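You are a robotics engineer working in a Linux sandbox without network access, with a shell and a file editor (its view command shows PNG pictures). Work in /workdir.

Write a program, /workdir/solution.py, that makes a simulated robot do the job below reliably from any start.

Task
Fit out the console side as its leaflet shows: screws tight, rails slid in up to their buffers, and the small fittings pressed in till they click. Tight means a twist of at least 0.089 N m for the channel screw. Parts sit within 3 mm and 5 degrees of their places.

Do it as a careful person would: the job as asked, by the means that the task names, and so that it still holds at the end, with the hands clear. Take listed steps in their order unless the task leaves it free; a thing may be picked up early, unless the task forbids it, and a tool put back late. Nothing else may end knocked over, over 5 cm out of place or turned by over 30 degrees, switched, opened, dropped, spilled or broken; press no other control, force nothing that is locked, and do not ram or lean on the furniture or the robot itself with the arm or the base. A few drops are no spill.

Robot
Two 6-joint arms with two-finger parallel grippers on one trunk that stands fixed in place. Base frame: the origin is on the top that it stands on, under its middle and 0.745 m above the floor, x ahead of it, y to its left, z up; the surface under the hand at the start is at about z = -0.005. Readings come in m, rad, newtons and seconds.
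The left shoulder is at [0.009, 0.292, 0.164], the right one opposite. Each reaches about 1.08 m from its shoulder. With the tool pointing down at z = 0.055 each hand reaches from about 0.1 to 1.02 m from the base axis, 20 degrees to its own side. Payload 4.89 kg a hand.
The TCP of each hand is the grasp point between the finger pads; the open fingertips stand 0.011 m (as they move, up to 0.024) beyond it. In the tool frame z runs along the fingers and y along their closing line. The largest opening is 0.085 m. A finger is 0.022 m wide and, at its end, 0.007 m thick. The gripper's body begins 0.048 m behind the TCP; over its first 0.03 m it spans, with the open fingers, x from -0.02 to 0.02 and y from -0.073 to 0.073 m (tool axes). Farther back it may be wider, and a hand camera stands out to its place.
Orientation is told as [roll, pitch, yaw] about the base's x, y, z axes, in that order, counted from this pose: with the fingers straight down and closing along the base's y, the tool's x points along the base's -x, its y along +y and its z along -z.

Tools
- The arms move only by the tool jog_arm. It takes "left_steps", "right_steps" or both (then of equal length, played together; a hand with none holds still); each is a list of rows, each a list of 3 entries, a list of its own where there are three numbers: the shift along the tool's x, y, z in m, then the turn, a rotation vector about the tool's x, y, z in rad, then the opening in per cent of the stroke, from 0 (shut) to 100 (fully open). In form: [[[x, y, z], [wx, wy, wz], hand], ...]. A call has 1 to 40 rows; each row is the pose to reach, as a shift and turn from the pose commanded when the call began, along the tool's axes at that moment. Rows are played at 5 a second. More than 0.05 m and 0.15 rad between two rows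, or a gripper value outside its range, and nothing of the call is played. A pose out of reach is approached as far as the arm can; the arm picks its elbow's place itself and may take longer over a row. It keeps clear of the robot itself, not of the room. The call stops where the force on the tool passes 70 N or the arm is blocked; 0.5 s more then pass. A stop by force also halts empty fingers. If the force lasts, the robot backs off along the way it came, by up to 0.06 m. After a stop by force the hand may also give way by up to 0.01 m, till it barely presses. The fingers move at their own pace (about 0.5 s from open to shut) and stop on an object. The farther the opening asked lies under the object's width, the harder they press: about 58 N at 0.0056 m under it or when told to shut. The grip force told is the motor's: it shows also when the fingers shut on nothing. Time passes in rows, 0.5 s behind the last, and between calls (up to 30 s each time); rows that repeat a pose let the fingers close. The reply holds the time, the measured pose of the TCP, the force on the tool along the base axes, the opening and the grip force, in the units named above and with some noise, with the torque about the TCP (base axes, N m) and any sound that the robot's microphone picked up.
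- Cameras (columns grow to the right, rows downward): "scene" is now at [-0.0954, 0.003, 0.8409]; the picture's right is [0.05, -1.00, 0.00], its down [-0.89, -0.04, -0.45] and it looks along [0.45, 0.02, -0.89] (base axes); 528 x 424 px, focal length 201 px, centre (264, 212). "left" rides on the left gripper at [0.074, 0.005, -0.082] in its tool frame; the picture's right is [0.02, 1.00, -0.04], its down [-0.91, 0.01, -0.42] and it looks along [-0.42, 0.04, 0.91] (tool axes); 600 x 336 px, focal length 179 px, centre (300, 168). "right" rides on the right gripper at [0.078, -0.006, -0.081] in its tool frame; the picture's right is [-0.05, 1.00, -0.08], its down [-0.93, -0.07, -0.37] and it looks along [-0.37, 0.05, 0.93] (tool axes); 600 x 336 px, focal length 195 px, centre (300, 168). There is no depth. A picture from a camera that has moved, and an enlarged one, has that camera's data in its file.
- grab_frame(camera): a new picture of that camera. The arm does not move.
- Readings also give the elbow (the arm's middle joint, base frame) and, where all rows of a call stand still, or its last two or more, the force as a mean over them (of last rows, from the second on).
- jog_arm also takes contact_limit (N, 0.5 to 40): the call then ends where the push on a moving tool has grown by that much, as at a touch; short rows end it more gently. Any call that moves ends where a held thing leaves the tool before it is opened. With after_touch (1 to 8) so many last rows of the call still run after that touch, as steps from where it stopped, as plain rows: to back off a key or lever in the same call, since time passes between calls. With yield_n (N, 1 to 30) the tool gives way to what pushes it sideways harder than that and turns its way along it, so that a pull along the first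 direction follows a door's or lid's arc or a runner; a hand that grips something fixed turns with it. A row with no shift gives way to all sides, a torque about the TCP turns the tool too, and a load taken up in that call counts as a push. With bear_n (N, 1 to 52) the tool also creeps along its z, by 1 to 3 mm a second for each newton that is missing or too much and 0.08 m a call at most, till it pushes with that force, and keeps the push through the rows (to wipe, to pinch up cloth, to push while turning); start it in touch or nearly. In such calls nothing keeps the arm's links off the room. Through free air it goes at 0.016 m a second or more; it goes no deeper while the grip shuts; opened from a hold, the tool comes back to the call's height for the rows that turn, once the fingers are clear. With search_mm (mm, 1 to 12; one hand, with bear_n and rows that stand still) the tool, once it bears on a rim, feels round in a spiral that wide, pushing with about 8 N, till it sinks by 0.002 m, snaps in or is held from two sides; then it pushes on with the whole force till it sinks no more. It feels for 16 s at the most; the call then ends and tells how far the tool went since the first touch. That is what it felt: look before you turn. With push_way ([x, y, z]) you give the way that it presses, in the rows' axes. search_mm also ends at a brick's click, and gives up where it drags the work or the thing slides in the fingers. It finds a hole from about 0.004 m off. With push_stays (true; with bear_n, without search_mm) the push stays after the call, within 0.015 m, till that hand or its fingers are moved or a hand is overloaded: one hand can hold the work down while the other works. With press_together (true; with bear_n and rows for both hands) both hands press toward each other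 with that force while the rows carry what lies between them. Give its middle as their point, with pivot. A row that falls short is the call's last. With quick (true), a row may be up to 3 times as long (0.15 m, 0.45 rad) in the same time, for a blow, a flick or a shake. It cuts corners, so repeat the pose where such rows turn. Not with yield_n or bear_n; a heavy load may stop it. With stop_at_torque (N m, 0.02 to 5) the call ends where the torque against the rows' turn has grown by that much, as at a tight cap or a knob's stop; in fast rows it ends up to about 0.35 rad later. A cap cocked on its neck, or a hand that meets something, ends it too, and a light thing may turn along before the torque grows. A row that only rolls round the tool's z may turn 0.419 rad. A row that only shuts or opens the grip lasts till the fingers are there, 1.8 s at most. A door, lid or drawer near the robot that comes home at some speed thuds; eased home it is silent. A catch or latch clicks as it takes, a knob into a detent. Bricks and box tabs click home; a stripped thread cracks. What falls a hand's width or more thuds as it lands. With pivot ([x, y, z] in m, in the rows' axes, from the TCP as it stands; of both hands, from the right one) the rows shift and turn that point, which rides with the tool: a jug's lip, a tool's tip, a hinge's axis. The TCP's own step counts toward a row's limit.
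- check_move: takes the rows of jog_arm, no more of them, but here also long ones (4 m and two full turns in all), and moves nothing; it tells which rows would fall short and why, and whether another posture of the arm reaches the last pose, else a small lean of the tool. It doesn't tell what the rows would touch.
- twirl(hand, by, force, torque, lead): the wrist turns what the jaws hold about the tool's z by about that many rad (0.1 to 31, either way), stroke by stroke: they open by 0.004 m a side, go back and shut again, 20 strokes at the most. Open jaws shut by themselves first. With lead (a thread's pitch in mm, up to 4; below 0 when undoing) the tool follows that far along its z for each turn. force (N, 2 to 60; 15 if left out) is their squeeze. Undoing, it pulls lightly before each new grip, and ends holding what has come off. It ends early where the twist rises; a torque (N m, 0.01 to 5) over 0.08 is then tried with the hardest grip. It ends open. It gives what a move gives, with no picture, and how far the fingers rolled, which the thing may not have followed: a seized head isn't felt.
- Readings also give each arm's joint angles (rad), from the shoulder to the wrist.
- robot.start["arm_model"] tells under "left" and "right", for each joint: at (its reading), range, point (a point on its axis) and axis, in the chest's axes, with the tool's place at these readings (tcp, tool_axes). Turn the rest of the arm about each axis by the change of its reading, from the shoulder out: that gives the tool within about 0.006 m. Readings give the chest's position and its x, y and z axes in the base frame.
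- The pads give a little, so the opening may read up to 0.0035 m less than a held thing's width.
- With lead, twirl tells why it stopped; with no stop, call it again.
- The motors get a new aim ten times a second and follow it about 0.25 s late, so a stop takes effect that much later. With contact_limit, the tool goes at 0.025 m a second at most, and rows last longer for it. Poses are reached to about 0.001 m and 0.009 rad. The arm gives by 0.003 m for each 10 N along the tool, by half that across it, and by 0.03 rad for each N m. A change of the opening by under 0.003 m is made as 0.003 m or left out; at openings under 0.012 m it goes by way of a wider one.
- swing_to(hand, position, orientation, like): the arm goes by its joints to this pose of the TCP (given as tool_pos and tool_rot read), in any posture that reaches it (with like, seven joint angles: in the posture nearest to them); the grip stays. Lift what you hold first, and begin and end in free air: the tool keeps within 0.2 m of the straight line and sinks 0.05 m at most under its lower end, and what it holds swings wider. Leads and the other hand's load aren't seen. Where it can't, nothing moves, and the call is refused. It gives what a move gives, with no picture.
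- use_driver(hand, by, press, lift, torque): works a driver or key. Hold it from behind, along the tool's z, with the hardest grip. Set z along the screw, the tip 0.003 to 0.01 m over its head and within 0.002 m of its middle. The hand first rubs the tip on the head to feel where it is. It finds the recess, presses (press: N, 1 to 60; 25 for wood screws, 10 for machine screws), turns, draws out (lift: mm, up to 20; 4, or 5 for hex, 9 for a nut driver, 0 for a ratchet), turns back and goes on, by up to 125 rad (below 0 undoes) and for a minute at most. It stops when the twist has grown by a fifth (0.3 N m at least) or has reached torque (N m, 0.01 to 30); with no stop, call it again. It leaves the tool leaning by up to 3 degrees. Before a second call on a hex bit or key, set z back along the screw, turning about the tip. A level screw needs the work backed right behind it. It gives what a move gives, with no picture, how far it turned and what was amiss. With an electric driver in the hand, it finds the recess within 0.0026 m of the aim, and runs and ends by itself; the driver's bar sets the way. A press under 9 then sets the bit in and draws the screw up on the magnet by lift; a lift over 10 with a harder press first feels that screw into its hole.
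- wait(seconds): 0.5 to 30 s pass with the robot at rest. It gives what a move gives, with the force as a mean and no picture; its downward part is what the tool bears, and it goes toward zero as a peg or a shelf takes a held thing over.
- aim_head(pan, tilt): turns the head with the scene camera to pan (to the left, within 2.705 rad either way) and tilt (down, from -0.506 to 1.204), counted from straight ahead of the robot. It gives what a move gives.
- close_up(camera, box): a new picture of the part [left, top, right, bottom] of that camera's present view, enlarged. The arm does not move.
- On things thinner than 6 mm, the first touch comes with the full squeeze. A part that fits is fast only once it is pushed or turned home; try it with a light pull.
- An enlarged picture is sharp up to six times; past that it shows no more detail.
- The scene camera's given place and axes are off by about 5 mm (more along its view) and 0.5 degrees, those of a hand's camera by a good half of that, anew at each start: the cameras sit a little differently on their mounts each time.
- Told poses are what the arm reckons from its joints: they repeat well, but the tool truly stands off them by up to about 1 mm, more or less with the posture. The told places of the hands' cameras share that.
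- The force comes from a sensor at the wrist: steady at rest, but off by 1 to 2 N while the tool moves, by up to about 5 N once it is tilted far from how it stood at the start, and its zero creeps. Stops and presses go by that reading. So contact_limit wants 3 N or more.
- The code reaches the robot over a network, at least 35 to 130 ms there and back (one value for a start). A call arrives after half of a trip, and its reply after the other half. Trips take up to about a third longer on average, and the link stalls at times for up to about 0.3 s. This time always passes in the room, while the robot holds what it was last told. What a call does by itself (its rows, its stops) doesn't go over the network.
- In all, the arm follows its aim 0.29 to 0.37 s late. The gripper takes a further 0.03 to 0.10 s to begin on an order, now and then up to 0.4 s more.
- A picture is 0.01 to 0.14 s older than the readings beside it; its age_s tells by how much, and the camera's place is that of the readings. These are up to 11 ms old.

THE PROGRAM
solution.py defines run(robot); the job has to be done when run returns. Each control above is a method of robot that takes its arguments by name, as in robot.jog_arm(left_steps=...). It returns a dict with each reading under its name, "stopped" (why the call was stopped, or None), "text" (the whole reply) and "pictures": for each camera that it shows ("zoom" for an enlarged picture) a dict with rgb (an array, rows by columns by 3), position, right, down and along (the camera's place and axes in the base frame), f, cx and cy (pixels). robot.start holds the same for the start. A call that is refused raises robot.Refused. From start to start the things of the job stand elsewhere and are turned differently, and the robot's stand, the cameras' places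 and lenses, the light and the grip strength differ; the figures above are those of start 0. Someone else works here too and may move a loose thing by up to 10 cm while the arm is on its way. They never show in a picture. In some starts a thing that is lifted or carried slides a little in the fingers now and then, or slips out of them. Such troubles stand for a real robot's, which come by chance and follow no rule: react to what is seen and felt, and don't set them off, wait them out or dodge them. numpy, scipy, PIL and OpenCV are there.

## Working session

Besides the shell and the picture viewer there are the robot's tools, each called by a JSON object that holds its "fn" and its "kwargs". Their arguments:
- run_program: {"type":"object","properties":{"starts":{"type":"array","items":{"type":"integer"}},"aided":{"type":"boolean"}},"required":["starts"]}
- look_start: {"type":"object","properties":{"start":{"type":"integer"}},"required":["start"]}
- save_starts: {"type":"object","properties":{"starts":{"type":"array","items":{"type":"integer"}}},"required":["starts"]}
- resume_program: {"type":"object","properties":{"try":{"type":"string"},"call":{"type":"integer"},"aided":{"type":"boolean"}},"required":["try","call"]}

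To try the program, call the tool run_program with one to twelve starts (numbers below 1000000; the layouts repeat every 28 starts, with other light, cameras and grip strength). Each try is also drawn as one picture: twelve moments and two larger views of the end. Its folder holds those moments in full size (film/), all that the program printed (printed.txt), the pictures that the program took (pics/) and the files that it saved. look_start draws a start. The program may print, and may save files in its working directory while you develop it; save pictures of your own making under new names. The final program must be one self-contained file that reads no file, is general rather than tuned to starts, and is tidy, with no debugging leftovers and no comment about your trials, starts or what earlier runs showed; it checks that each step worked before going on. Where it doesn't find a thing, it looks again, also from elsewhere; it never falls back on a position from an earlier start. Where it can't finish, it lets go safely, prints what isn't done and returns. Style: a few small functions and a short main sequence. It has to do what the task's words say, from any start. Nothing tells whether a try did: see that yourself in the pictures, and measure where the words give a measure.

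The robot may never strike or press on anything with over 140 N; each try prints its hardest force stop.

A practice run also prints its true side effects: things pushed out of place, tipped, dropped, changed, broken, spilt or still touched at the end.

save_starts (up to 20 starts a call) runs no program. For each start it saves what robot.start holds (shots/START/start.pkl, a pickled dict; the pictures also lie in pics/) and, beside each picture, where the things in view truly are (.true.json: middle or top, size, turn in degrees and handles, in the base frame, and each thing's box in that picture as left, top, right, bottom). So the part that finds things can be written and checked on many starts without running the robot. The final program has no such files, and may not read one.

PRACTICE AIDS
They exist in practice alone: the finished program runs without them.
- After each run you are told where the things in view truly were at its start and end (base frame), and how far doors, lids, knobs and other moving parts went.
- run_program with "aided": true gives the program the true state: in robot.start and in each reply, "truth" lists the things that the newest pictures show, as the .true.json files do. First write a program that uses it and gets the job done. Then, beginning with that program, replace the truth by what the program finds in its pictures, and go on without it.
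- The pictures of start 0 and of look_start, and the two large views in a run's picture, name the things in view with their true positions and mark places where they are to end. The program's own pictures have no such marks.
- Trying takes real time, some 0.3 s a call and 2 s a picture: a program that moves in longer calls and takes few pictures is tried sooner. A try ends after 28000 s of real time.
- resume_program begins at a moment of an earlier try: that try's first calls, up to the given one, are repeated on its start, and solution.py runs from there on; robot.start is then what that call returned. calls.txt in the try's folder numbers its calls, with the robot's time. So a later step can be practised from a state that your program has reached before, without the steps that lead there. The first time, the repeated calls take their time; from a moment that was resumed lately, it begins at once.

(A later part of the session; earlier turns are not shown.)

{"fn": "run_program", "kwargs": {"starts": [32,36,39,41,42,12,15,16,17,18], "aided": true}}

```text
start 32: the program ran to its end; ended at 1203 s after 747 calls; force stops 1, the hardest at 81 N; side effects: none; picture: runs/046_start32/film.png
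truly, at the start (base frame, m): runner channel middle [0.186, 0.399, 0.004], turned -81.0 degrees; runner rail middle [0.324, 0.408, 0.013], turned -81.0 degrees; runner channel middle [0.256, 0.406, 0.004], turned -85.0 degrees; runner rail middle [0.398, 0.459, 0.012], turned -62.0 degrees; runner buffer middle [0.265, -0.145, 0.018], turned -86.0 degrees; release catch middle [0.327, -0.193, 0.012], turned -87.0 degrees; panel clip middle [0.287, -0.255, 0.012], turned 3.0 degrees; runner buffer middle [0.284, -0.185, 0.018], turned -95.0 degrees; release catch middle [0.332, -0.283, 0.012], turned -87.0 degrees; panel clip middle [0.29, -0.32, 0.012], turned 3.0 degrees; channel screw middle [0.234, -0.168, 0.009], turned -87.0 degrees; channel screw middle [0.237, -0.218, 0.009], turned -87.0 degrees; channel screw middle [0.239, -0.268, 0.009], turned -87.0 degrees; channel screw middle [0.242, -0.318, 0.009], turned -87.0 degrees; fluted dowel middle [0.194, -0.226, 0.01], turned -87.0 degrees; fluted dowel middle [0.196, -0.266, 0.01], turned -87.0 degrees
truly, at the end (base frame, m): runner channel middle [0.336, 0.098, 0.037], turned -87.0 degrees; runner rail middle [0.245, 0.103, 0.049], turned -87.0 degrees; runner channel middle [0.246, 0.093, 0.037], turned -87.0 degrees; runner rail middle [0.334, 0.115, 0.049], turned -87.0 degrees; runner buffer middle [0.252, -0.019, 0.047], turned -86.0 degrees; release catch middle [0.242, 0.153, 0.053], turned -86.0 degrees; panel clip middle [0.287, -0.255, 0.012], turned 3.0 degrees; runner buffer middle [0.342, -0.015, 0.046], turned -87.0 degrees; release catch middle [0.331, 0.165, 0.053], turned -86.0 degrees; panel clip middle [0.254, -0.058, 0.039], turned 93.0 degrees; channel screw middle [0.242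, 0.163, 0.032], turned -142.0 degrees; channel screw middle [0.248, 0.048, 0.032], turned -126.0 degrees; fluted dowel middle [0.189, -0.146, 0.01], turned -87.0 degrees; fluted dowel middle [0.192, -0.186, 0.01], turned -87.0 degrees; fluted dowel middle [0.194, -0.226, 0.01], turned -87.0 degrees; fluted dowel middle [0.196, -0.266, 0.01], turned -87.0 degrees
truly, parts that move: way bar (green end pushed in: it drives in; red: o slides from -5 (shut) to 5 (open) mm: 5 at the start, 5 to 5 on the way, 5 at the end; electric cross screwdriver shaft turns from 0 (shut) to 360 (open) degrees: -12757.4 at the start, -12757.4 to -12757.4 on the way, -12757.4 at the end
#306 STOP stopped in row 12 (right hand): the force on the tool passed its limit at 81 N (the readings are from after the stop); t
#309 STOP heard: thud
#518 not taken clip w26.1 False
#555 TROUBLE no clip is to be seen
#630 TROUBLE no clip is to be seen
#668 TROUBLE no clip is to be seen
#706 TROUBLE no clip is to be seen
#744 TROUBLE no clip is to be seen
Stopped: no clip is to be seen. Not done: the fitting of each clip, dowel.
calls 747 cpu 213 real 1420

start 36: the program ran to its end; ended at 633 s after 292 calls; force stops 0; side effects: none; picture: runs/046_start36/film.png
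truly, at the start (base frame, m): runner channel middle [0.2, 0.369, 0.009], turned -86.0 degrees; runner rail middle [0.366, 0.391, 0.018], turned -86.0 degrees; runner channel middle [0.29, 0.381, 0.009], turned -84.0 degrees; runner rail middle [0.462, 0.416, 0.018], turned -90.0 degrees; runner buffer middle [0.368, -0.18, 0.023], turned -68.0 degrees; release catch middle [0.404, -0.216, 0.017], turned -84.0 degrees; panel clip middle [0.366, -0.28, 0.017], turned 6.0 degrees; runner buffer middle [0.367, -0.231, 0.023], turned -97.0 degrees; release catch middle [0.413, -0.305, 0.017], turned -84.0 degrees; panel clip middle [0.373, -0.345, 0.017], turned 6.0 degrees; channel screw middle [0.309, -0.196, 0.014], turned -84.0 degrees; channel screw middle [0.314, -0.245, 0.014], turned -84.0 degrees; channel screw middle [0.32, -0.295, 0.014], turned -84.0 degrees; channel screw middle [0.325, -0.345, 0.014], turned -84.0 degrees; fluted dowel middle [0.281, -0.335, 0.015], turned -84.0 degrees; fluted dowel middle [0.285, -0.374, 0.015], turned -84.0 degrees
truly, at the end (base frame, m): runner channel middle [0.397, 0.076, 0.042], turned -84.0 degrees; runner rail middle [0.366, 0.391, 0.018], turned -86.0 degrees; runner channel middle [0.307, 0.066, 0.042], turned -84.0 degrees; runner rail middle [0.462, 0.416, 0.018], turned -90.0 degrees; runner buffer middle [0.368, -0.18, 0.023], turned -68.0 degrees; release catch middle [0.404, -0.216, 0.017], turned -84.0 degrees; panel clip middle [0.366, -0.28, 0.017], turned 6.0 degrees; runner buffer middle [0.367, -0.231, 0.023], turned -97.0 degrees; release catch middle [0.413, -0.305, 0.017], turned -84.0 degrees; panel clip middle [0.373, -0.345, 0.017], turned 6.0 degrees; channel screw middle [0.3, 0.136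, 0.037], turned -122.0 degrees; fluted dowel middle [0.263, -0.175, 0.015], turned -84.0 degrees; fluted dowel middle [0.268, -0.215, 0.015], turned -84.0 degrees; fluted dowel middle [0.272, -0.255, 0.015], turned -84.0 degrees; fluted dowel middle [0.281, -0.335, 0.015], turned -84.0 degrees; fluted dowel middle [0.285, -0.374, 0.015], turned -84.0 degrees
truly, parts that move: way bar (green end pushed in: it drives in; red: o slides from -5 (shut) to 5 (open) mm: 5 at the start, 5 to 5 on the way, 5 at the end; electric cross screwdriver shaft turns from 0 (shut) to 360 (open) degrees: 0.1 at the start, 0.1 to 0.1 on the way, 0.1 at the end
#281 TROUBLE a screw does not get tight
Stopped: a screw does not get tight. Not done: the fitting of each screw, buffer, rail, catch, clip, dowel.
calls 292 cpu 63 real 858

start 39: the program ran to its end; ended at 246 s after 169 calls; force stops 0; side effects: none; picture: runs/046_start39/film.png
truly, at the start (base frame, m): runner channel middle [0.18, 0.397, 0.01], turned -97.0 degrees; runner rail middle [0.35, 0.411, 0.019], turned -79.0 degrees; runner channel middle [0.272, 0.41, 0.01], turned -84.0 degrees; runner rail middle [0.442, 0.391, 0.019], turned -97.0 degrees; runner buffer middle [0.296, -0.137, 0.023], turned -99.0 degrees; release catch middle [0.32, -0.196, 0.018], turned -90.0 degrees; panel clip middle [0.276, -0.256, 0.018], turned 0.0 degrees; runner buffer middle [0.278, -0.182, 0.023], turned -98.0 degrees; release catch middle [0.32, -0.286, 0.018], turned -90.0 degrees; panel clip middle [0.275, -0.321, 0.018], turned 0.0 degrees; electric cross screwdriver middle [0.52, -0.228, 0.156], turned -106.0 degrees; console side leaflet middle [0.59, 0.162, 0.13], turned -84.0 degrees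; way bar (green end pushed in: it drives in; red: o middle [0.516, -0.227, 0.105], slid to 0.005 (shut -0.005, open 0.005); cross screwdriver middle [0.545, -0.148, 0.098], turned -106.0 degrees; electric cross screwdriver shaft middle [0.521, -0.228, 0.052], turned to 0.1 degrees (shut 0.0, open 360.0); tool block middle [0.533, -0.187, 0.032], turned -106.0 degrees
truly, at the end (base frame, m): runner channel middle [0.182, 0.393, 0.01], turned -97.0 degrees; runner rail middle [0.35, 0.411, 0.019], turned -79.0 degrees; runner channel middle [0.256, 0.094, 0.043], turned -90.0 degrees; runner rail middle [0.442, 0.391, 0.019], turned -97.0 degrees; runner buffer middle [0.296, -0.137, 0.023], turned -99.0 degrees; release catch middle [0.32, -0.196, 0.018], turned -90.0 degrees; panel clip middle [0.276, -0.256, 0.018], turned 0.0 degrees; runner buffer middle [0.278, -0.182, 0.023], turned -98.0 degrees; release catch middle [0.32, -0.286, 0.018], turned -90.0 degrees; panel clip middle [0.275, -0.321, 0.018], turned 0.0 degrees; channel screw middle [0.228, -0.166, 0.015], turned -90.0 degrees; console side leaflet middle [0.59, 0.162, 0.13], turned -84.0 degrees
truly, parts that move: way bar (green end pushed in: it drives in; red: o slides from -5 (shut) to 5 (open) mm: 5 at the start, 5 to 5 on the way, 5 at the end; electric cross screwdriver shaft turns from 0 (shut) to 360 (open) degrees: 0.1 at the start, 0.1 to 0.1 on the way, 0.1 at the end
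#142 STOP stopped in row 5 (left hand): the held thing left the tool; the commanded pose is now the measured one
#142 TROUBLE the left arm was stopped in row 5 (left hand): the held thing left the tool; the commanded pose is n
#150 no plan channel
#150 TROUBLE the channel cannot be gripped
#158 no plan channel
#158 TROUBLE the channel cannot be gripped
#166 no plan channel
#166 TROUBLE the channel cannot be gripped
Stopped: the channel cannot be gripped. Not done: the fitting of each channel, screw, buffer, rail, catch, clip, dowel.
calls 169 cpu 84 real 358

start 41: the program ran to its end; ended at 1365 s after 824 calls; force stops 0; side effects: none; picture: runs/046_start41/film.png
truly, at the start (base frame, m): runner channel middle [0.19, 0.402, 0.008], turned -100.0 degrees; runner rail middle [0.361, 0.406, 0.018], turned -83.0 degrees; runner channel middle [0.279, 0.4, 0.008], turned -89.0 degrees; runner rail middle [0.448, 0.381, 0.018], turned -103.0 degrees; runner buffer middle [0.273, -0.138, 0.022], turned -103.0 degrees; release catch middle [0.317, -0.2, 0.017], turned -92.0 degrees; panel clip middle [0.271, -0.259, 0.017], turned -2.0 degrees; runner buffer middle [0.273, -0.199, 0.022], turned -92.0 degrees; release catch middle [0.314, -0.29, 0.017], turned -92.0 degrees; panel clip middle [0.27, -0.324, 0.017], turned -2.0 degrees; fluted dowel middle [0.183, -0.142, 0.015], turned -92.0 degrees; fluted dowel middle [0.182, -0.182, 0.015], turned -92.0 degrees; fluted dowel middle [0.181, -0.222, 0.015], turned -92.0 degrees; cross screwdriver middle [0.558, -0.169, 0.097], turned -107.0 degrees; console side leaflet middle [0.614, 0.131, 0.128], turned -92.0 degrees; electric cross screwdriver middle [0.532, -0.249, 0.155], turned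 -107.0 degrees
truly, at the end (base frame, m): runner channel middle [0.349, 0.09, 0.041], turned -92.0 degrees; runner rail middle [0.349, 0.099, 0.053], turned -92.0 degrees; runner channel middle [0.259, 0.093, 0.041], turned -92.0 degrees; runner rail middle [0.259, 0.103, 0.053], turned -92.0 degrees; runner buffer middle [0.256, -0.02, 0.051], turned -92.0 degrees; release catch middle [0.26, 0.153, 0.057], turned -91.0 degrees; panel clip middle [0.255, -0.059, 0.043], turned 88.0 degrees; runner buffer middle [0.346, -0.023, 0.051], turned -92.0 degrees; release catch middle [0.35, 0.149, 0.057], turned -92.0 degrees; panel clip middle [0.345, -0.062, 0.043], turned 89.0 degrees; fluted dowel middle [0.193, -0.036, 0.04], turned -91.0 degrees; console side middle [0.304, 0.071, 0.029], turned -92.0 degrees; cross screwdriver middle [0.557, -0.169, 0.097], turned -107.0 degrees; electric cross screwdriver middle [0.531, -0.25, 0.155], turned -107.0 degrees; tool block middle [0.545, -0.208, 0.031], turned -107.0 degrees
truly, parts that move: way bar (green end pushed in: it drives in; red: o slides from -5 (shut) to 5 (open) mm: 5 at the start, 5 to 5 on the way, 5 at the end
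#653 not taken dowel w18.0 False
#732 not taken dowel w18.0 False
#745 not taken dowel w18.0 False
#756 not taken dowel w18.0 False
#767 not taken dowel w18.0 False
The console side is fitted out.
calls 824 cpu 168 real 1613

start 42: the program ran to its end; ended at 430 s after 306 calls; force stops 0; side effects: none; picture: runs/046_start42/film.png
truly, at the start (base frame, m): runner channel middle [0.222, 0.368, 0.007], turned -106.0 degrees; runner rail middle [0.415, 0.408, 0.016], turned -83.0 degrees; runner channel middle [0.324, 0.379, 0.007], turned -99.0 degrees; runner rail middle [0.471, 0.423, 0.016], turned -82.0 degrees; runner buffer middle [0.376, -0.172, 0.021], turned -96.0 degrees; release catch middle [0.397, -0.218, 0.015], turned -87.0 degrees; panel clip middle [0.356, -0.28, 0.015], turned 3.0 degrees; runner buffer middle [0.358, -0.204, 0.021], turned -95.0 degrees; release catch middle [0.401, -0.308, 0.015], turned -87.0 degrees; panel clip middle [0.359, -0.345, 0.015], turned 3.0 degrees; channel screw middle [0.303, -0.193, 0.012], turned -87.0 degrees; channel screw middle [0.306, -0.243, 0.012], turned -87.0 degrees; channel screw middle [0.308, -0.293, 0.012], turned -87.0 degrees; channel screw middle [0.311, -0.342, 0.012], turned -87.0 degrees; fluted dowel middle [0.259, -0.17, 0.013], turned -87.0 degrees; fluted dowel middle [0.261, -0.21, 0.013], turned -87.0 degrees
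truly, at the end (base frame, m): runner channel middle [0.407, 0.074, 0.04], turned -87.0 degrees; runner rail middle [0.415, 0.408, 0.016], turned -83.0 degrees; runner channel middle [0.317, 0.069, 0.04], turned -87.0 degrees; runner rail middle [0.471, 0.423, 0.016], turned -82.0 degrees; runner buffer middle [0.376, -0.172, 0.021], turned -96.0 degrees; release catch middle [0.397, -0.218, 0.015], turned -87.0 degrees; panel clip middle [0.356, -0.28, 0.015], turned 3.0 degrees; runner buffer middle [0.358, -0.204, 0.021], turned -95.0 degrees; release catch middle [0.401, -0.308, 0.015], turned -87.0 degrees; panel clip middle [0.359, -0.345, 0.015], turned 3.0 degrees; channel screw middle [0.313, 0.139, 0.044], turned -89.0 degrees; channel screw middle [0.319, 0.024, 0.044], turned -87.0 degrees; channel screw middle [0.375, -0.123, 0.002], turned 113.0 degrees; fluted dowel middle [0.259, -0.17, 0.013], turned -87.0 degrees; fluted dowel middle [0.261, -0.21, 0.013], turned -87.0 degrees; electric cross screwdriver middle [0.557, -0.291, 0.153], turned -97.0 degrees
truly, parts that move: way bar (green end pushed in: it drives in; red: o slides from -5 (shut) to 5 (open) mm: 5 at the start, 5 to 5 on the way, 5 at the end
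#222 STOP stopped in row 16 (left hand): the held thing left the tool; the commanded pose is now the measured one
#222 TROUBLE the left arm was stopped in row 16 (left hand): the held thing left the tool; the commanded pose is 
#235 not taken screw w18.9 True
#236 no plan screw
#236 TROUBLE the screw cannot be gripped
#254 not taken screw w18.9 False
#265 not taken screw w18.9 True
#266 no plan screw
#266 TROUBLE the screw cannot be gripped
#284 not taken screw w18.9 True
#291 not taken screw w18.9 False
#302 not taken screw w18.9 True
#303 no plan screw
#303 TROUBLE the screw cannot be gripped
Stopped: the screw cannot be gripped. Not done: the fitting of each screw, buffer, rail, catch, clip, dowel.
calls 306 cpu 101 real 533

start 12: the program ran to its end; ended at 1173 s after 769 calls; force stops 0; side effects: none; picture: runs/046_start12/film.png
truly, at the start (base frame, m): runner channel middle [0.061, 0.21, 0.004], turned -83.0 degrees; runner rail middle [0.224, 0.241, 0.013], turned -79.0 degrees; runner channel middle [0.14, 0.232, 0.004], turned -84.0 degrees; runner rail middle [0.294, 0.264, 0.013], turned -79.0 degrees; runner buffer middle [0.286, -0.294, 0.018], turned -71.0 degrees; release catch middle [0.326, -0.349, 0.012], turned -77.0 degrees; panel clip middle [0.297, -0.417, 0.012], turned 13.0 degrees; runner buffer middle [0.277, -0.335, 0.018], turned -88.0 degrees; release catch middle [0.346, -0.436, 0.012], turned -77.0 degrees; panel clip middle [0.311, -0.48, 0.012], turned 13.0 degrees; channel screw middle [0.23, -0.34, 0.009], turned -77.0 degrees; channel screw middle [0.241, -0.389, 0.009], turned -77.0 degrees; fluted dowel middle [0.2, -0.403, 0.01], turned -77.0 degrees; fluted dowel middle [0.209, -0.442,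 0.01], turned -77.0 degrees; fluted dowel middle [0.218, -0.481, 0.01], turned -77.0 degrees; fluted dowel middle [0.227, -0.52, 0.01], turned -77.0 degrees
truly, at the end (base frame, m): runner channel middle [0.285, -0.059, 0.037], turned -77.0 degrees; runner rail middle [0.282, -0.049, 0.048], turned -77.0 degrees; runner channel middle [0.197, -0.079, 0.037], turned -77.0 degrees; runner rail middle [0.194, -0.068, 0.048], turned -77.0 degrees; runner buffer middle [0.222, -0.19, 0.046], turned -77.0 degrees; release catch middle [0.183, -0.019, 0.053], turned -77.0 degrees; panel clip middle [0.231, -0.228, 0.038], turned 103.0 degrees; runner buffer middle [0.31, -0.169, 0.046], turned -77.0 degrees; release catch middle [0.27, 0.0, 0.053], turned -77.0 degrees; panel clip middle [0.319, -0.207, 0.038], turned 103.0 degrees; channel screw middle [0.182, -0.011, 0.031], turned -116.0 degrees; channel screw middle [0.207, -0.123, 0.031], turned -116.0 degrees; fluted dowel middle [0.326, 0.041, 0.037], turned -77.0 degrees; fluted dowel middle [0.35, -0.066, 0.037], turned -77.0 degrees; fluted dowel middle [0.166, -0.221, 0.036], turned -78.0 degrees; console side middle [0.246, -0.09, 0.024], turned -77.0 degrees
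truly, parts that move: way bar (green end pushed in: it drives in; red: o slides from -5 (shut) to 5 (open) mm: 5 at the start, 5 to 5 on the way, 5 at the end; electric cross screwdriver shaft turns from 0 (shut) to 360 (open) degrees: 0.1 at the start, -7580.5 to 0.1 on the way, -7580.5 at the end
#648 not taken dowel w17.9 False
The console side is fitted out.
calls 769 cpu 119 real 1480

start 15: the program ran to its end; ended at 1598 s after 1007 calls; force stops 0; side effects: none; picture: runs/046_start15/film.png
truly, at the start (base frame, m): runner channel middle [0.135, 0.233, 0.004], turned -65.0 degrees; runner rail middle [0.304, 0.28, 0.014], turned -83.0 degrees; runner channel middle [0.217, 0.26, 0.004], turned -71.0 degrees; runner rail middle [0.386, 0.286, 0.014], turned -86.0 degrees; runner buffer middle [0.366, -0.267, 0.018], turned -101.0 degrees; release catch middle [0.39, -0.322, 0.013], turned -79.0 degrees; panel clip middle [0.358, -0.39, 0.013], turned 11.0 degrees; runner buffer middle [0.334, -0.304, 0.018], turned -73.0 degrees; release catch middle [0.407, -0.41, 0.013], turned -79.0 degrees; panel clip middle [0.371, -0.453, 0.013], turned 11.0 degrees; fluted dowel middle [0.247, -0.294, 0.011], turned -79.0 degrees; fluted dowel middle [0.255, -0.333, 0.011], turned -79.0 degrees; console side leaflet middle [0.591, 0.039, 0.124], turned -72.0 degrees; electric cross screwdriver middle [0.572, -0.343, 0.151], turned -115.0 degrees; way bar (green end pushed in: it drives in; red: o middle [0.568, -0.341, 0.1], slid to 0.005 (shut -0.005, open 0.005); cross screwdriver middle [0.608, -0.267, 0.093], turned -115.0 degrees
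truly, at the end (base frame, m): runner channel middle [0.358, -0.032, 0.037], turned -79.0 degrees; runner rail middle [0.356, -0.023, 0.049], turned -79.0 degrees; runner channel middle [0.271, -0.049, 0.037], turned -79.0 degrees; runner rail middle [0.268, -0.037, 0.049], turned -79.0 degrees; runner buffer middle [0.293, -0.16, 0.047], turned -79.0 degrees; release catch middle [0.258, 0.012, 0.053], turned -78.0 degrees; panel clip middle [0.3, -0.198, 0.039], turned 101.0 degrees; runner buffer middle [0.38, -0.142, 0.047], turned -79.0 degrees; release catch middle [0.346, 0.026, 0.053], turned -79.0 degrees; panel clip middle [0.388, -0.181, 0.039], turned 101.0 degrees; channel screw middle [0.257, 0.02, 0.032], turned -118.0 degrees; fluted dowel middle [0.402, 0.068, 0.036], turned -79.0 degrees; electric cross screwdriver middle [0.572, -0.342, 0.151], turned -104.0 degrees; cross screwdriver middle [0.608, -0.267, 0.093], turned -115.0 degrees; tool block middle [0.591, -0.305, 0.027], turned -115.0 degrees; console side middle [0.318, -0.061, 0.025], turned -79.0 degrees
truly, parts that move: way bar (green end pushed in: it drives in; red: o slides from -5 (shut) to 5 (open) mm: 5 at the start, 5 to 5 on the way, 5 at the end; electric cross screwdriver shaft turns from 0 (shut) to 360 (open) degrees: 0.1 at the start, 0.1 to 0.1 on the way, 0.1 at the end
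#700 TROUBLE the dowel does not click in
#713 not taken dowel w85.1 False
#755 not taken dowel w18.5 False
#768 not taken dowel w18.5 True
#775 not taken dowel w18.5 True
#782 not taken dowel w18.5 True
#789 not taken dowel w18.5 True
#796 not taken dowel w18.5 True
#803 not taken dowel w18.5 True
#810 not taken dowel w18.5 True
#817 not taken dowel w18.5 True
#824 not taken dowel w18.5 True
#831 not taken dowel w18.5 True
#832 TROUBLE the dowel cannot be gripped
#840 not taken dowel w18.5 True
#847 not taken dowel w18.5 True
#854 not taken dowel w18.5 True
#861 not taken dowel w18.5 True
#868 not taken dowel w18.5 True
#875 not taken dowel w18.5 True
#882 not taken dowel w18.5 True
#889 not taken dowel w18.5 True
#896 not taken dowel w18.5 True
#903 not taken dowel w18.5 True
#910 not taken dowel w18.5 True
#917 not taken dowel w18.5 True
#918 TROUBLE the dowel cannot be gripped
#926 not taken dowel w18.5 True
#933 not taken dowel w18.5 True
#940 not taken dowel w18.5 True
#947 not taken dowel w18.5 True
#954 not taken dowel w18.5 True
#961 not taken dowel w18.5 True
#968 not taken dowel w18.5 True
#975 not taken dowel w18.5 True
#982 not taken dowel w18.5 True
#989 not taken dowel w18.5 True
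#996 not taken dowel w18.5 True
#1003 not taken dowel w18.5 True
#1004 TROUBLE the dowel cannot be gripped
Stopped: the dowel cannot be gripped. Not done: the fitting of each dowel.
calls 1007 cpu 176 real 1831

start 16: the program ran to its end; ended at 1240 s after 954 calls; force stops 0; side effects: none; picture: runs/046_start16/film.png
truly, at the start (base frame, m): runner channel middle [0.174, 0.233, 0.003], turned -77.0 degrees; runner rail middle [0.362, 0.282, 0.013], turned -82.0 degrees; runner channel middle [0.251, 0.244, 0.003], turned -78.0 degrees; runner rail middle [0.426, 0.256, 0.013], turned -83.0 degrees; runner buffer middle [0.349, -0.292, 0.017], turned -92.0 degrees; release catch middle [0.384, -0.35, 0.012], turned -84.0 degrees; panel clip middle [0.347, -0.414, 0.012], turned 6.0 degrees; runner buffer middle [0.328, -0.34, 0.017], turned -85.0 degrees; release catch middle [0.394, -0.439, 0.012], turned -84.0 degrees; panel clip middle [0.354, -0.479, 0.012], turned 6.0 degrees; fluted dowel middle [0.244, -0.31, 0.01], turned -84.0 degrees; fluted dowel middle [0.248, -0.35, 0.01], turned -84.0 degrees; fluted dowel middle [0.253, -0.39, 0.01], turned -84.0 degrees; fluted dowel middle [0.257, -0.429, 0.01], turned -84.0 degrees; console side leaflet middle [0.587, 0.047, 0.123], turned -84.0 degrees; electric cross screwdriver middle [0.502, -0.426, 0.15], turned -101.0 degrees
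truly, at the end (base frame, m): runner channel middle [0.377, -0.058, 0.036], turned -84.0 degrees; runner rail middle [0.376, -0.049, 0.048], turned -84.0 degrees; runner channel middle [0.288, -0.068, 0.036], turned -83.0 degrees; runner rail middle [0.286, -0.056, 0.048], turned -83.0 degrees; runner buffer middle [0.3, -0.18, 0.046], turned -84.0 degrees; release catch middle [0.28, -0.006, 0.052], turned -83.0 degrees; panel clip middle [0.304, -0.219, 0.038], turned 97.0 degrees; runner buffer middle [0.389, -0.17, 0.046], turned -84.0 degrees; panel clip middle [0.394, -0.209, 0.038], turned 97.0 degrees; electric cross screwdriver middle [0.499, -0.427, 0.15], turned -102.0 degrees; cross screwdriver middle [0.519, -0.343, 0.092], turned -101.0 degrees; tool block middle [0.511, -0.384, 0.026], turned -101.0 degrees; console side middle [0.334, -0.084, 0.024], turned -83.0 degrees
truly, parts that move: way bar (green end pushed in: it drives in; red: o slides from -5 (shut) to 5 (open) mm: 5 at the start, 5 to 5 on the way, 5 at the end; electric cross screwdriver shaft turns from 0 (shut) to 360 (open) degrees: 0.1 at the start, -7587.1 to 0.1 on the way, -7587.1 at the end
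#511 STOP stopped in row 18 (left hand): the held thing left the tool; the commanded pose is now the measured one
#511 TROUBLE the left arm was stopped in row 18 (left hand): the held thing left the tool; the commanded pose is 
#615 not taken dowel w18.1 True
#622 not taken dowel w18.1 True
#629 not taken dowel w18.1 True
#636 not taken dowel w18.1 True
#643 not taken dowel w18.1 True
#650 not taken dowel w18.1 True
#657 not taken dowel w18.1 True
#664 not taken dowel w18.1 True
#671 not taken dowel w18.1 True
#678 not taken dowel w18.1 True
#685 not taken dowel w18.1 True
#692 not taken dowel w18.1 True
#693 TROUBLE the dowel cannot be gripped
#701 not taken dowel w18.1 True
#708 not taken dowel w18.1 True
#715 not taken dowel w18.1 True
#722 not taken dowel w18.1 True
#729 not taken dowel w18.1 True
#736 not taken dowel w18.1 True
#743 not taken dowel w18.1 True
#750 not taken dowel w18.1 True
#757 not taken dowel w18.1 True
#764 not taken dowel w18.1 True
#771 not taken dowel w18.1 True
#778 not taken dowel w18.1 True
#779 TROUBLE the dowel cannot be gripped
#787 not taken dowel w18.1 True
#794 not taken dowel w18.1 True
#801 not taken dowel w18.1 True
#808 not taken dowel w18.1 True
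#815 not taken dowel w18.1 True
#822 not taken dowel w18.1 True
#829 not taken dowel w18.1 True
#836 not taken dowel w18.1 True
#843 not taken dowel w18.1 True
#850 not taken dowel w18.1 True
#857 not taken dowel w18.1 True
#864 not taken dowel w18.1 True
#865 TROUBLE the dowel cannot be gripped
#873 not taken dowel w18.1 True
#880 not taken dowel w18.1 True
#887 not taken dowel w18.1 True
#894 not taken dowel w18.1 True
#901 not taken dowel w18.1 True
#908 not taken dowel w18.1 True
#915 not taken dowel w18.1 True
#922 not taken dowel w18.1 True
#929 not taken dowel w18.1 True
#936 not taken dowel w18.1 True
#943 not taken dowel w18.1 True
#950 not taken dowel w18.1 True
#951 TROUBLE the dowel cannot be gripped
Stopped: the dowel cannot be gripped. Not done: the fitting of each dowel.
calls 954 cpu 114 real 1382

start 17: the program ran to its end; ended at 1131 s after 716 calls; force stops 0; side effects: none; picture: runs/046_start17/film.png
truly, at the start (base frame, m): runner channel middle [0.196, 0.392, 0.003], turned -87.0 degrees; runner rail middle [0.341, 0.396, 0.012], turned -88.0 degrees; runner channel middle [0.275, 0.398, 0.003], turned -90.0 degrees; runner rail middle [0.422, 0.396, 0.012], turned -80.0 degrees; runner buffer middle [0.305, -0.142, 0.017], turned -87.0 degrees; release catch middle [0.324, -0.204, 0.011], turned -89.0 degrees; panel clip middle [0.281, -0.264, 0.011], turned 1.0 degrees; runner buffer middle [0.283, -0.188, 0.017], turned -131.0 degrees; release catch middle [0.325, -0.294, 0.011], turned -89.0 degrees; panel clip middle [0.282, -0.329, 0.011], turned 1.0 degrees; channel screw middle [0.231, -0.175, 0.008], turned -89.0 degrees; channel screw middle [0.232, -0.225, 0.008], turned -89.0 degrees; channel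 screw middle [0.233, -0.275, 0.008], turned -89.0 degrees; fluted dowel middle [0.188, -0.151, 0.009], turned -89.0 degrees; fluted dowel middle [0.188, -0.191, 0.009], turned -89.0 degrees; fluted dowel middle [0.189, -0.231, 0.009], turned -89.0 degrees
truly, at the end (base frame, m): runner channel middle [0.343, 0.087, 0.036], turned -89.0 degrees; runner rail middle [0.253, 0.1, 0.048], turned -89.0 degrees; runner channel middle [0.254, 0.086, 0.036], turned -89.0 degrees; runner rail middle [0.343, 0.097, 0.048], turned -89.0 degrees; runner buffer middle [0.256, -0.027, 0.046], turned -89.0 degrees; release catch middle [0.252, 0.15, 0.052], turned -89.0 degrees; panel clip middle [0.256, -0.066, 0.038], turned 91.0 degrees; runner buffer middle [0.345, -0.026, 0.046], turned -89.0 degrees; release catch middle [0.342, 0.147, 0.052], turned -89.0 degrees; panel clip middle [0.346, -0.064, 0.038], turned 91.0 degrees; channel screw middle [0.252, 0.156, 0.031], turned -144.0 degrees; fluted dowel middle [0.404, 0.178, 0.035], turned -89.0 degrees; fluted dowel middle [0.194, -0.046, 0.035], turned -87.0 degrees; console side middle [0.299, 0.066, 0.023], turned -89.0 degrees; cross screwdriver middle [0.442, -0.216, 0.091], turned -98.0 degrees; electric cross screwdriver middle [0.461, -0.302, 0.149], turned -75.0 degrees
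truly, parts that move: way bar (green end pushed in: it drives in; red: o slides from -5 (shut) to 5 (open) mm: 5 at the start, 5 to 5 on the way, 5 at the end; electric cross screwdriver shaft turns from 0 (shut) to 360 (open) degrees: 0.1 at the start, 0.1 to 0.1 on the way, 0.1 at the end
The console side is fitted out.
calls 716 cpu 92 real 1410

start 18: the program ran to its end; ended at 1193 s after 750 calls; force stops 0; side effects: none; picture: runs/046_start18/film.png
truly, at the start (base frame, m): runner channel middle [0.182, 0.403, 0.009], turned -93.0 degrees; runner rail middle [0.342, 0.399, 0.018], turned -84.0 degrees; runner channel middle [0.274, 0.406, 0.009], turned -88.0 degrees; runner rail middle [0.423, 0.405, 0.018], turned -95.0 degrees; runner buffer middle [0.297, -0.155, 0.022], turned -93.0 degrees; release catch middle [0.345, -0.192, 0.017], turned -88.0 degrees; panel clip middle [0.303, -0.254, 0.017], turned 2.0 degrees; runner buffer middle [0.301, -0.194, 0.022], turned -88.0 degrees; release catch middle [0.348, -0.282, 0.017], turned -88.0 degrees; panel clip middle [0.306, -0.319, 0.017], turned 2.0 degrees; fluted dowel middle [0.209, -0.142, 0.015], turned -88.0 degrees; fluted dowel middle [0.21, -0.182, 0.015], turned -88.0 degrees; fluted dowel middle [0.211, -0.222, 0.015], turned -88.0 degrees; fluted dowel middle [0.213, -0.262, 0.015], turned -88.0 degrees; fluted dowel middle [0.214, -0.302, 0.015], turned -88.0 degrees; fluted dowel middle [0.215, -0.342, 0.015], turned -88.0 degrees
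truly, at the end (base frame, m): runner channel middle [0.36, 0.099, 0.042], turned -88.0 degrees; runner rail middle [0.269, 0.107, 0.053], turned -88.0 degrees; runner channel middle [0.27, 0.096, 0.042], turned -88.0 degrees; runner rail middle [0.36, 0.114, 0.053], turned -88.0 degrees; runner buffer middle [0.274, -0.017, 0.051], turned -88.0 degrees; release catch middle [0.268, 0.157, 0.058], turned -88.0 degrees; panel clip middle [0.275, -0.056, 0.043], turned 92.0 degrees; runner buffer middle [0.364, -0.014, 0.051], turned -88.0 degrees; release catch middle [0.359, 0.164, 0.058], turned -89.0 degrees; panel clip middle [0.365, -0.053, 0.043], turned 92.0 degrees; fluted dowel middle [0.212, -0.036, 0.04], turned -89.0 degrees; console side middle [0.316, 0.077, 0.029], turned -88.0 degrees; cross screwdriver middle [0.505, -0.189, 0.097], turned -105.0 degrees; electric cross screwdriver middle [0.481, -0.27, 0.155], turned -105.0 degrees; tool block middle [0.494, -0.229, 0.031], turned -105.0 degrees
truly, parts that move: way bar (green end pushed in: it drives in; red: o slides from -5 (shut) to 5 (open) mm: 5 at the start, 5 to 5 on the way, 5 at the end; electric cross screwdriver shaft turns from 0 (shut) to 360 (open) degrees: 0.1 at the start, -7547.7 to 0.1 on the way, -7547.7 at the end
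#113 TROUBLE the channel's pegs are not in their holes
The console side is fitted out.
calls 750 cpu 102 real 1438
```

```bash
cd /workdir && wc -l src/* && cat build.sh && ls runs | tail -30
```

```text
  237 src/a_base.py
  120 src/b_panel.py
  101 src/c_parts.py
  204 src/d_sight.py
  121 src/f_room.py
  193 src/g_fetch.py
  181 src/h_fit.py
   53 src/i_driver.py
   72 src/j_main.py
 1282 total
#!/bin/bash
# build.sh [dev main]
cd /workdir; cat src/*.py > solution.py
if [ -n "$1" ]; then cat dev/common.py "$@" >> solution.py; fi
python3 -m py_compile solution.py
033_start9
034_start5
035_start5
036_start5
037_start5
038_start5
039_start5
040_start5
041_start9
042_start1
042_start10
042_start11
042_start13
042_start14
042_start4
042_start7
042_start8
043_start8
044_start13
045_start13
046_start12
046_start15
046_start16
046_start17
046_start18
046_start32
046_start36
046_start39
046_start41
046_start42
```

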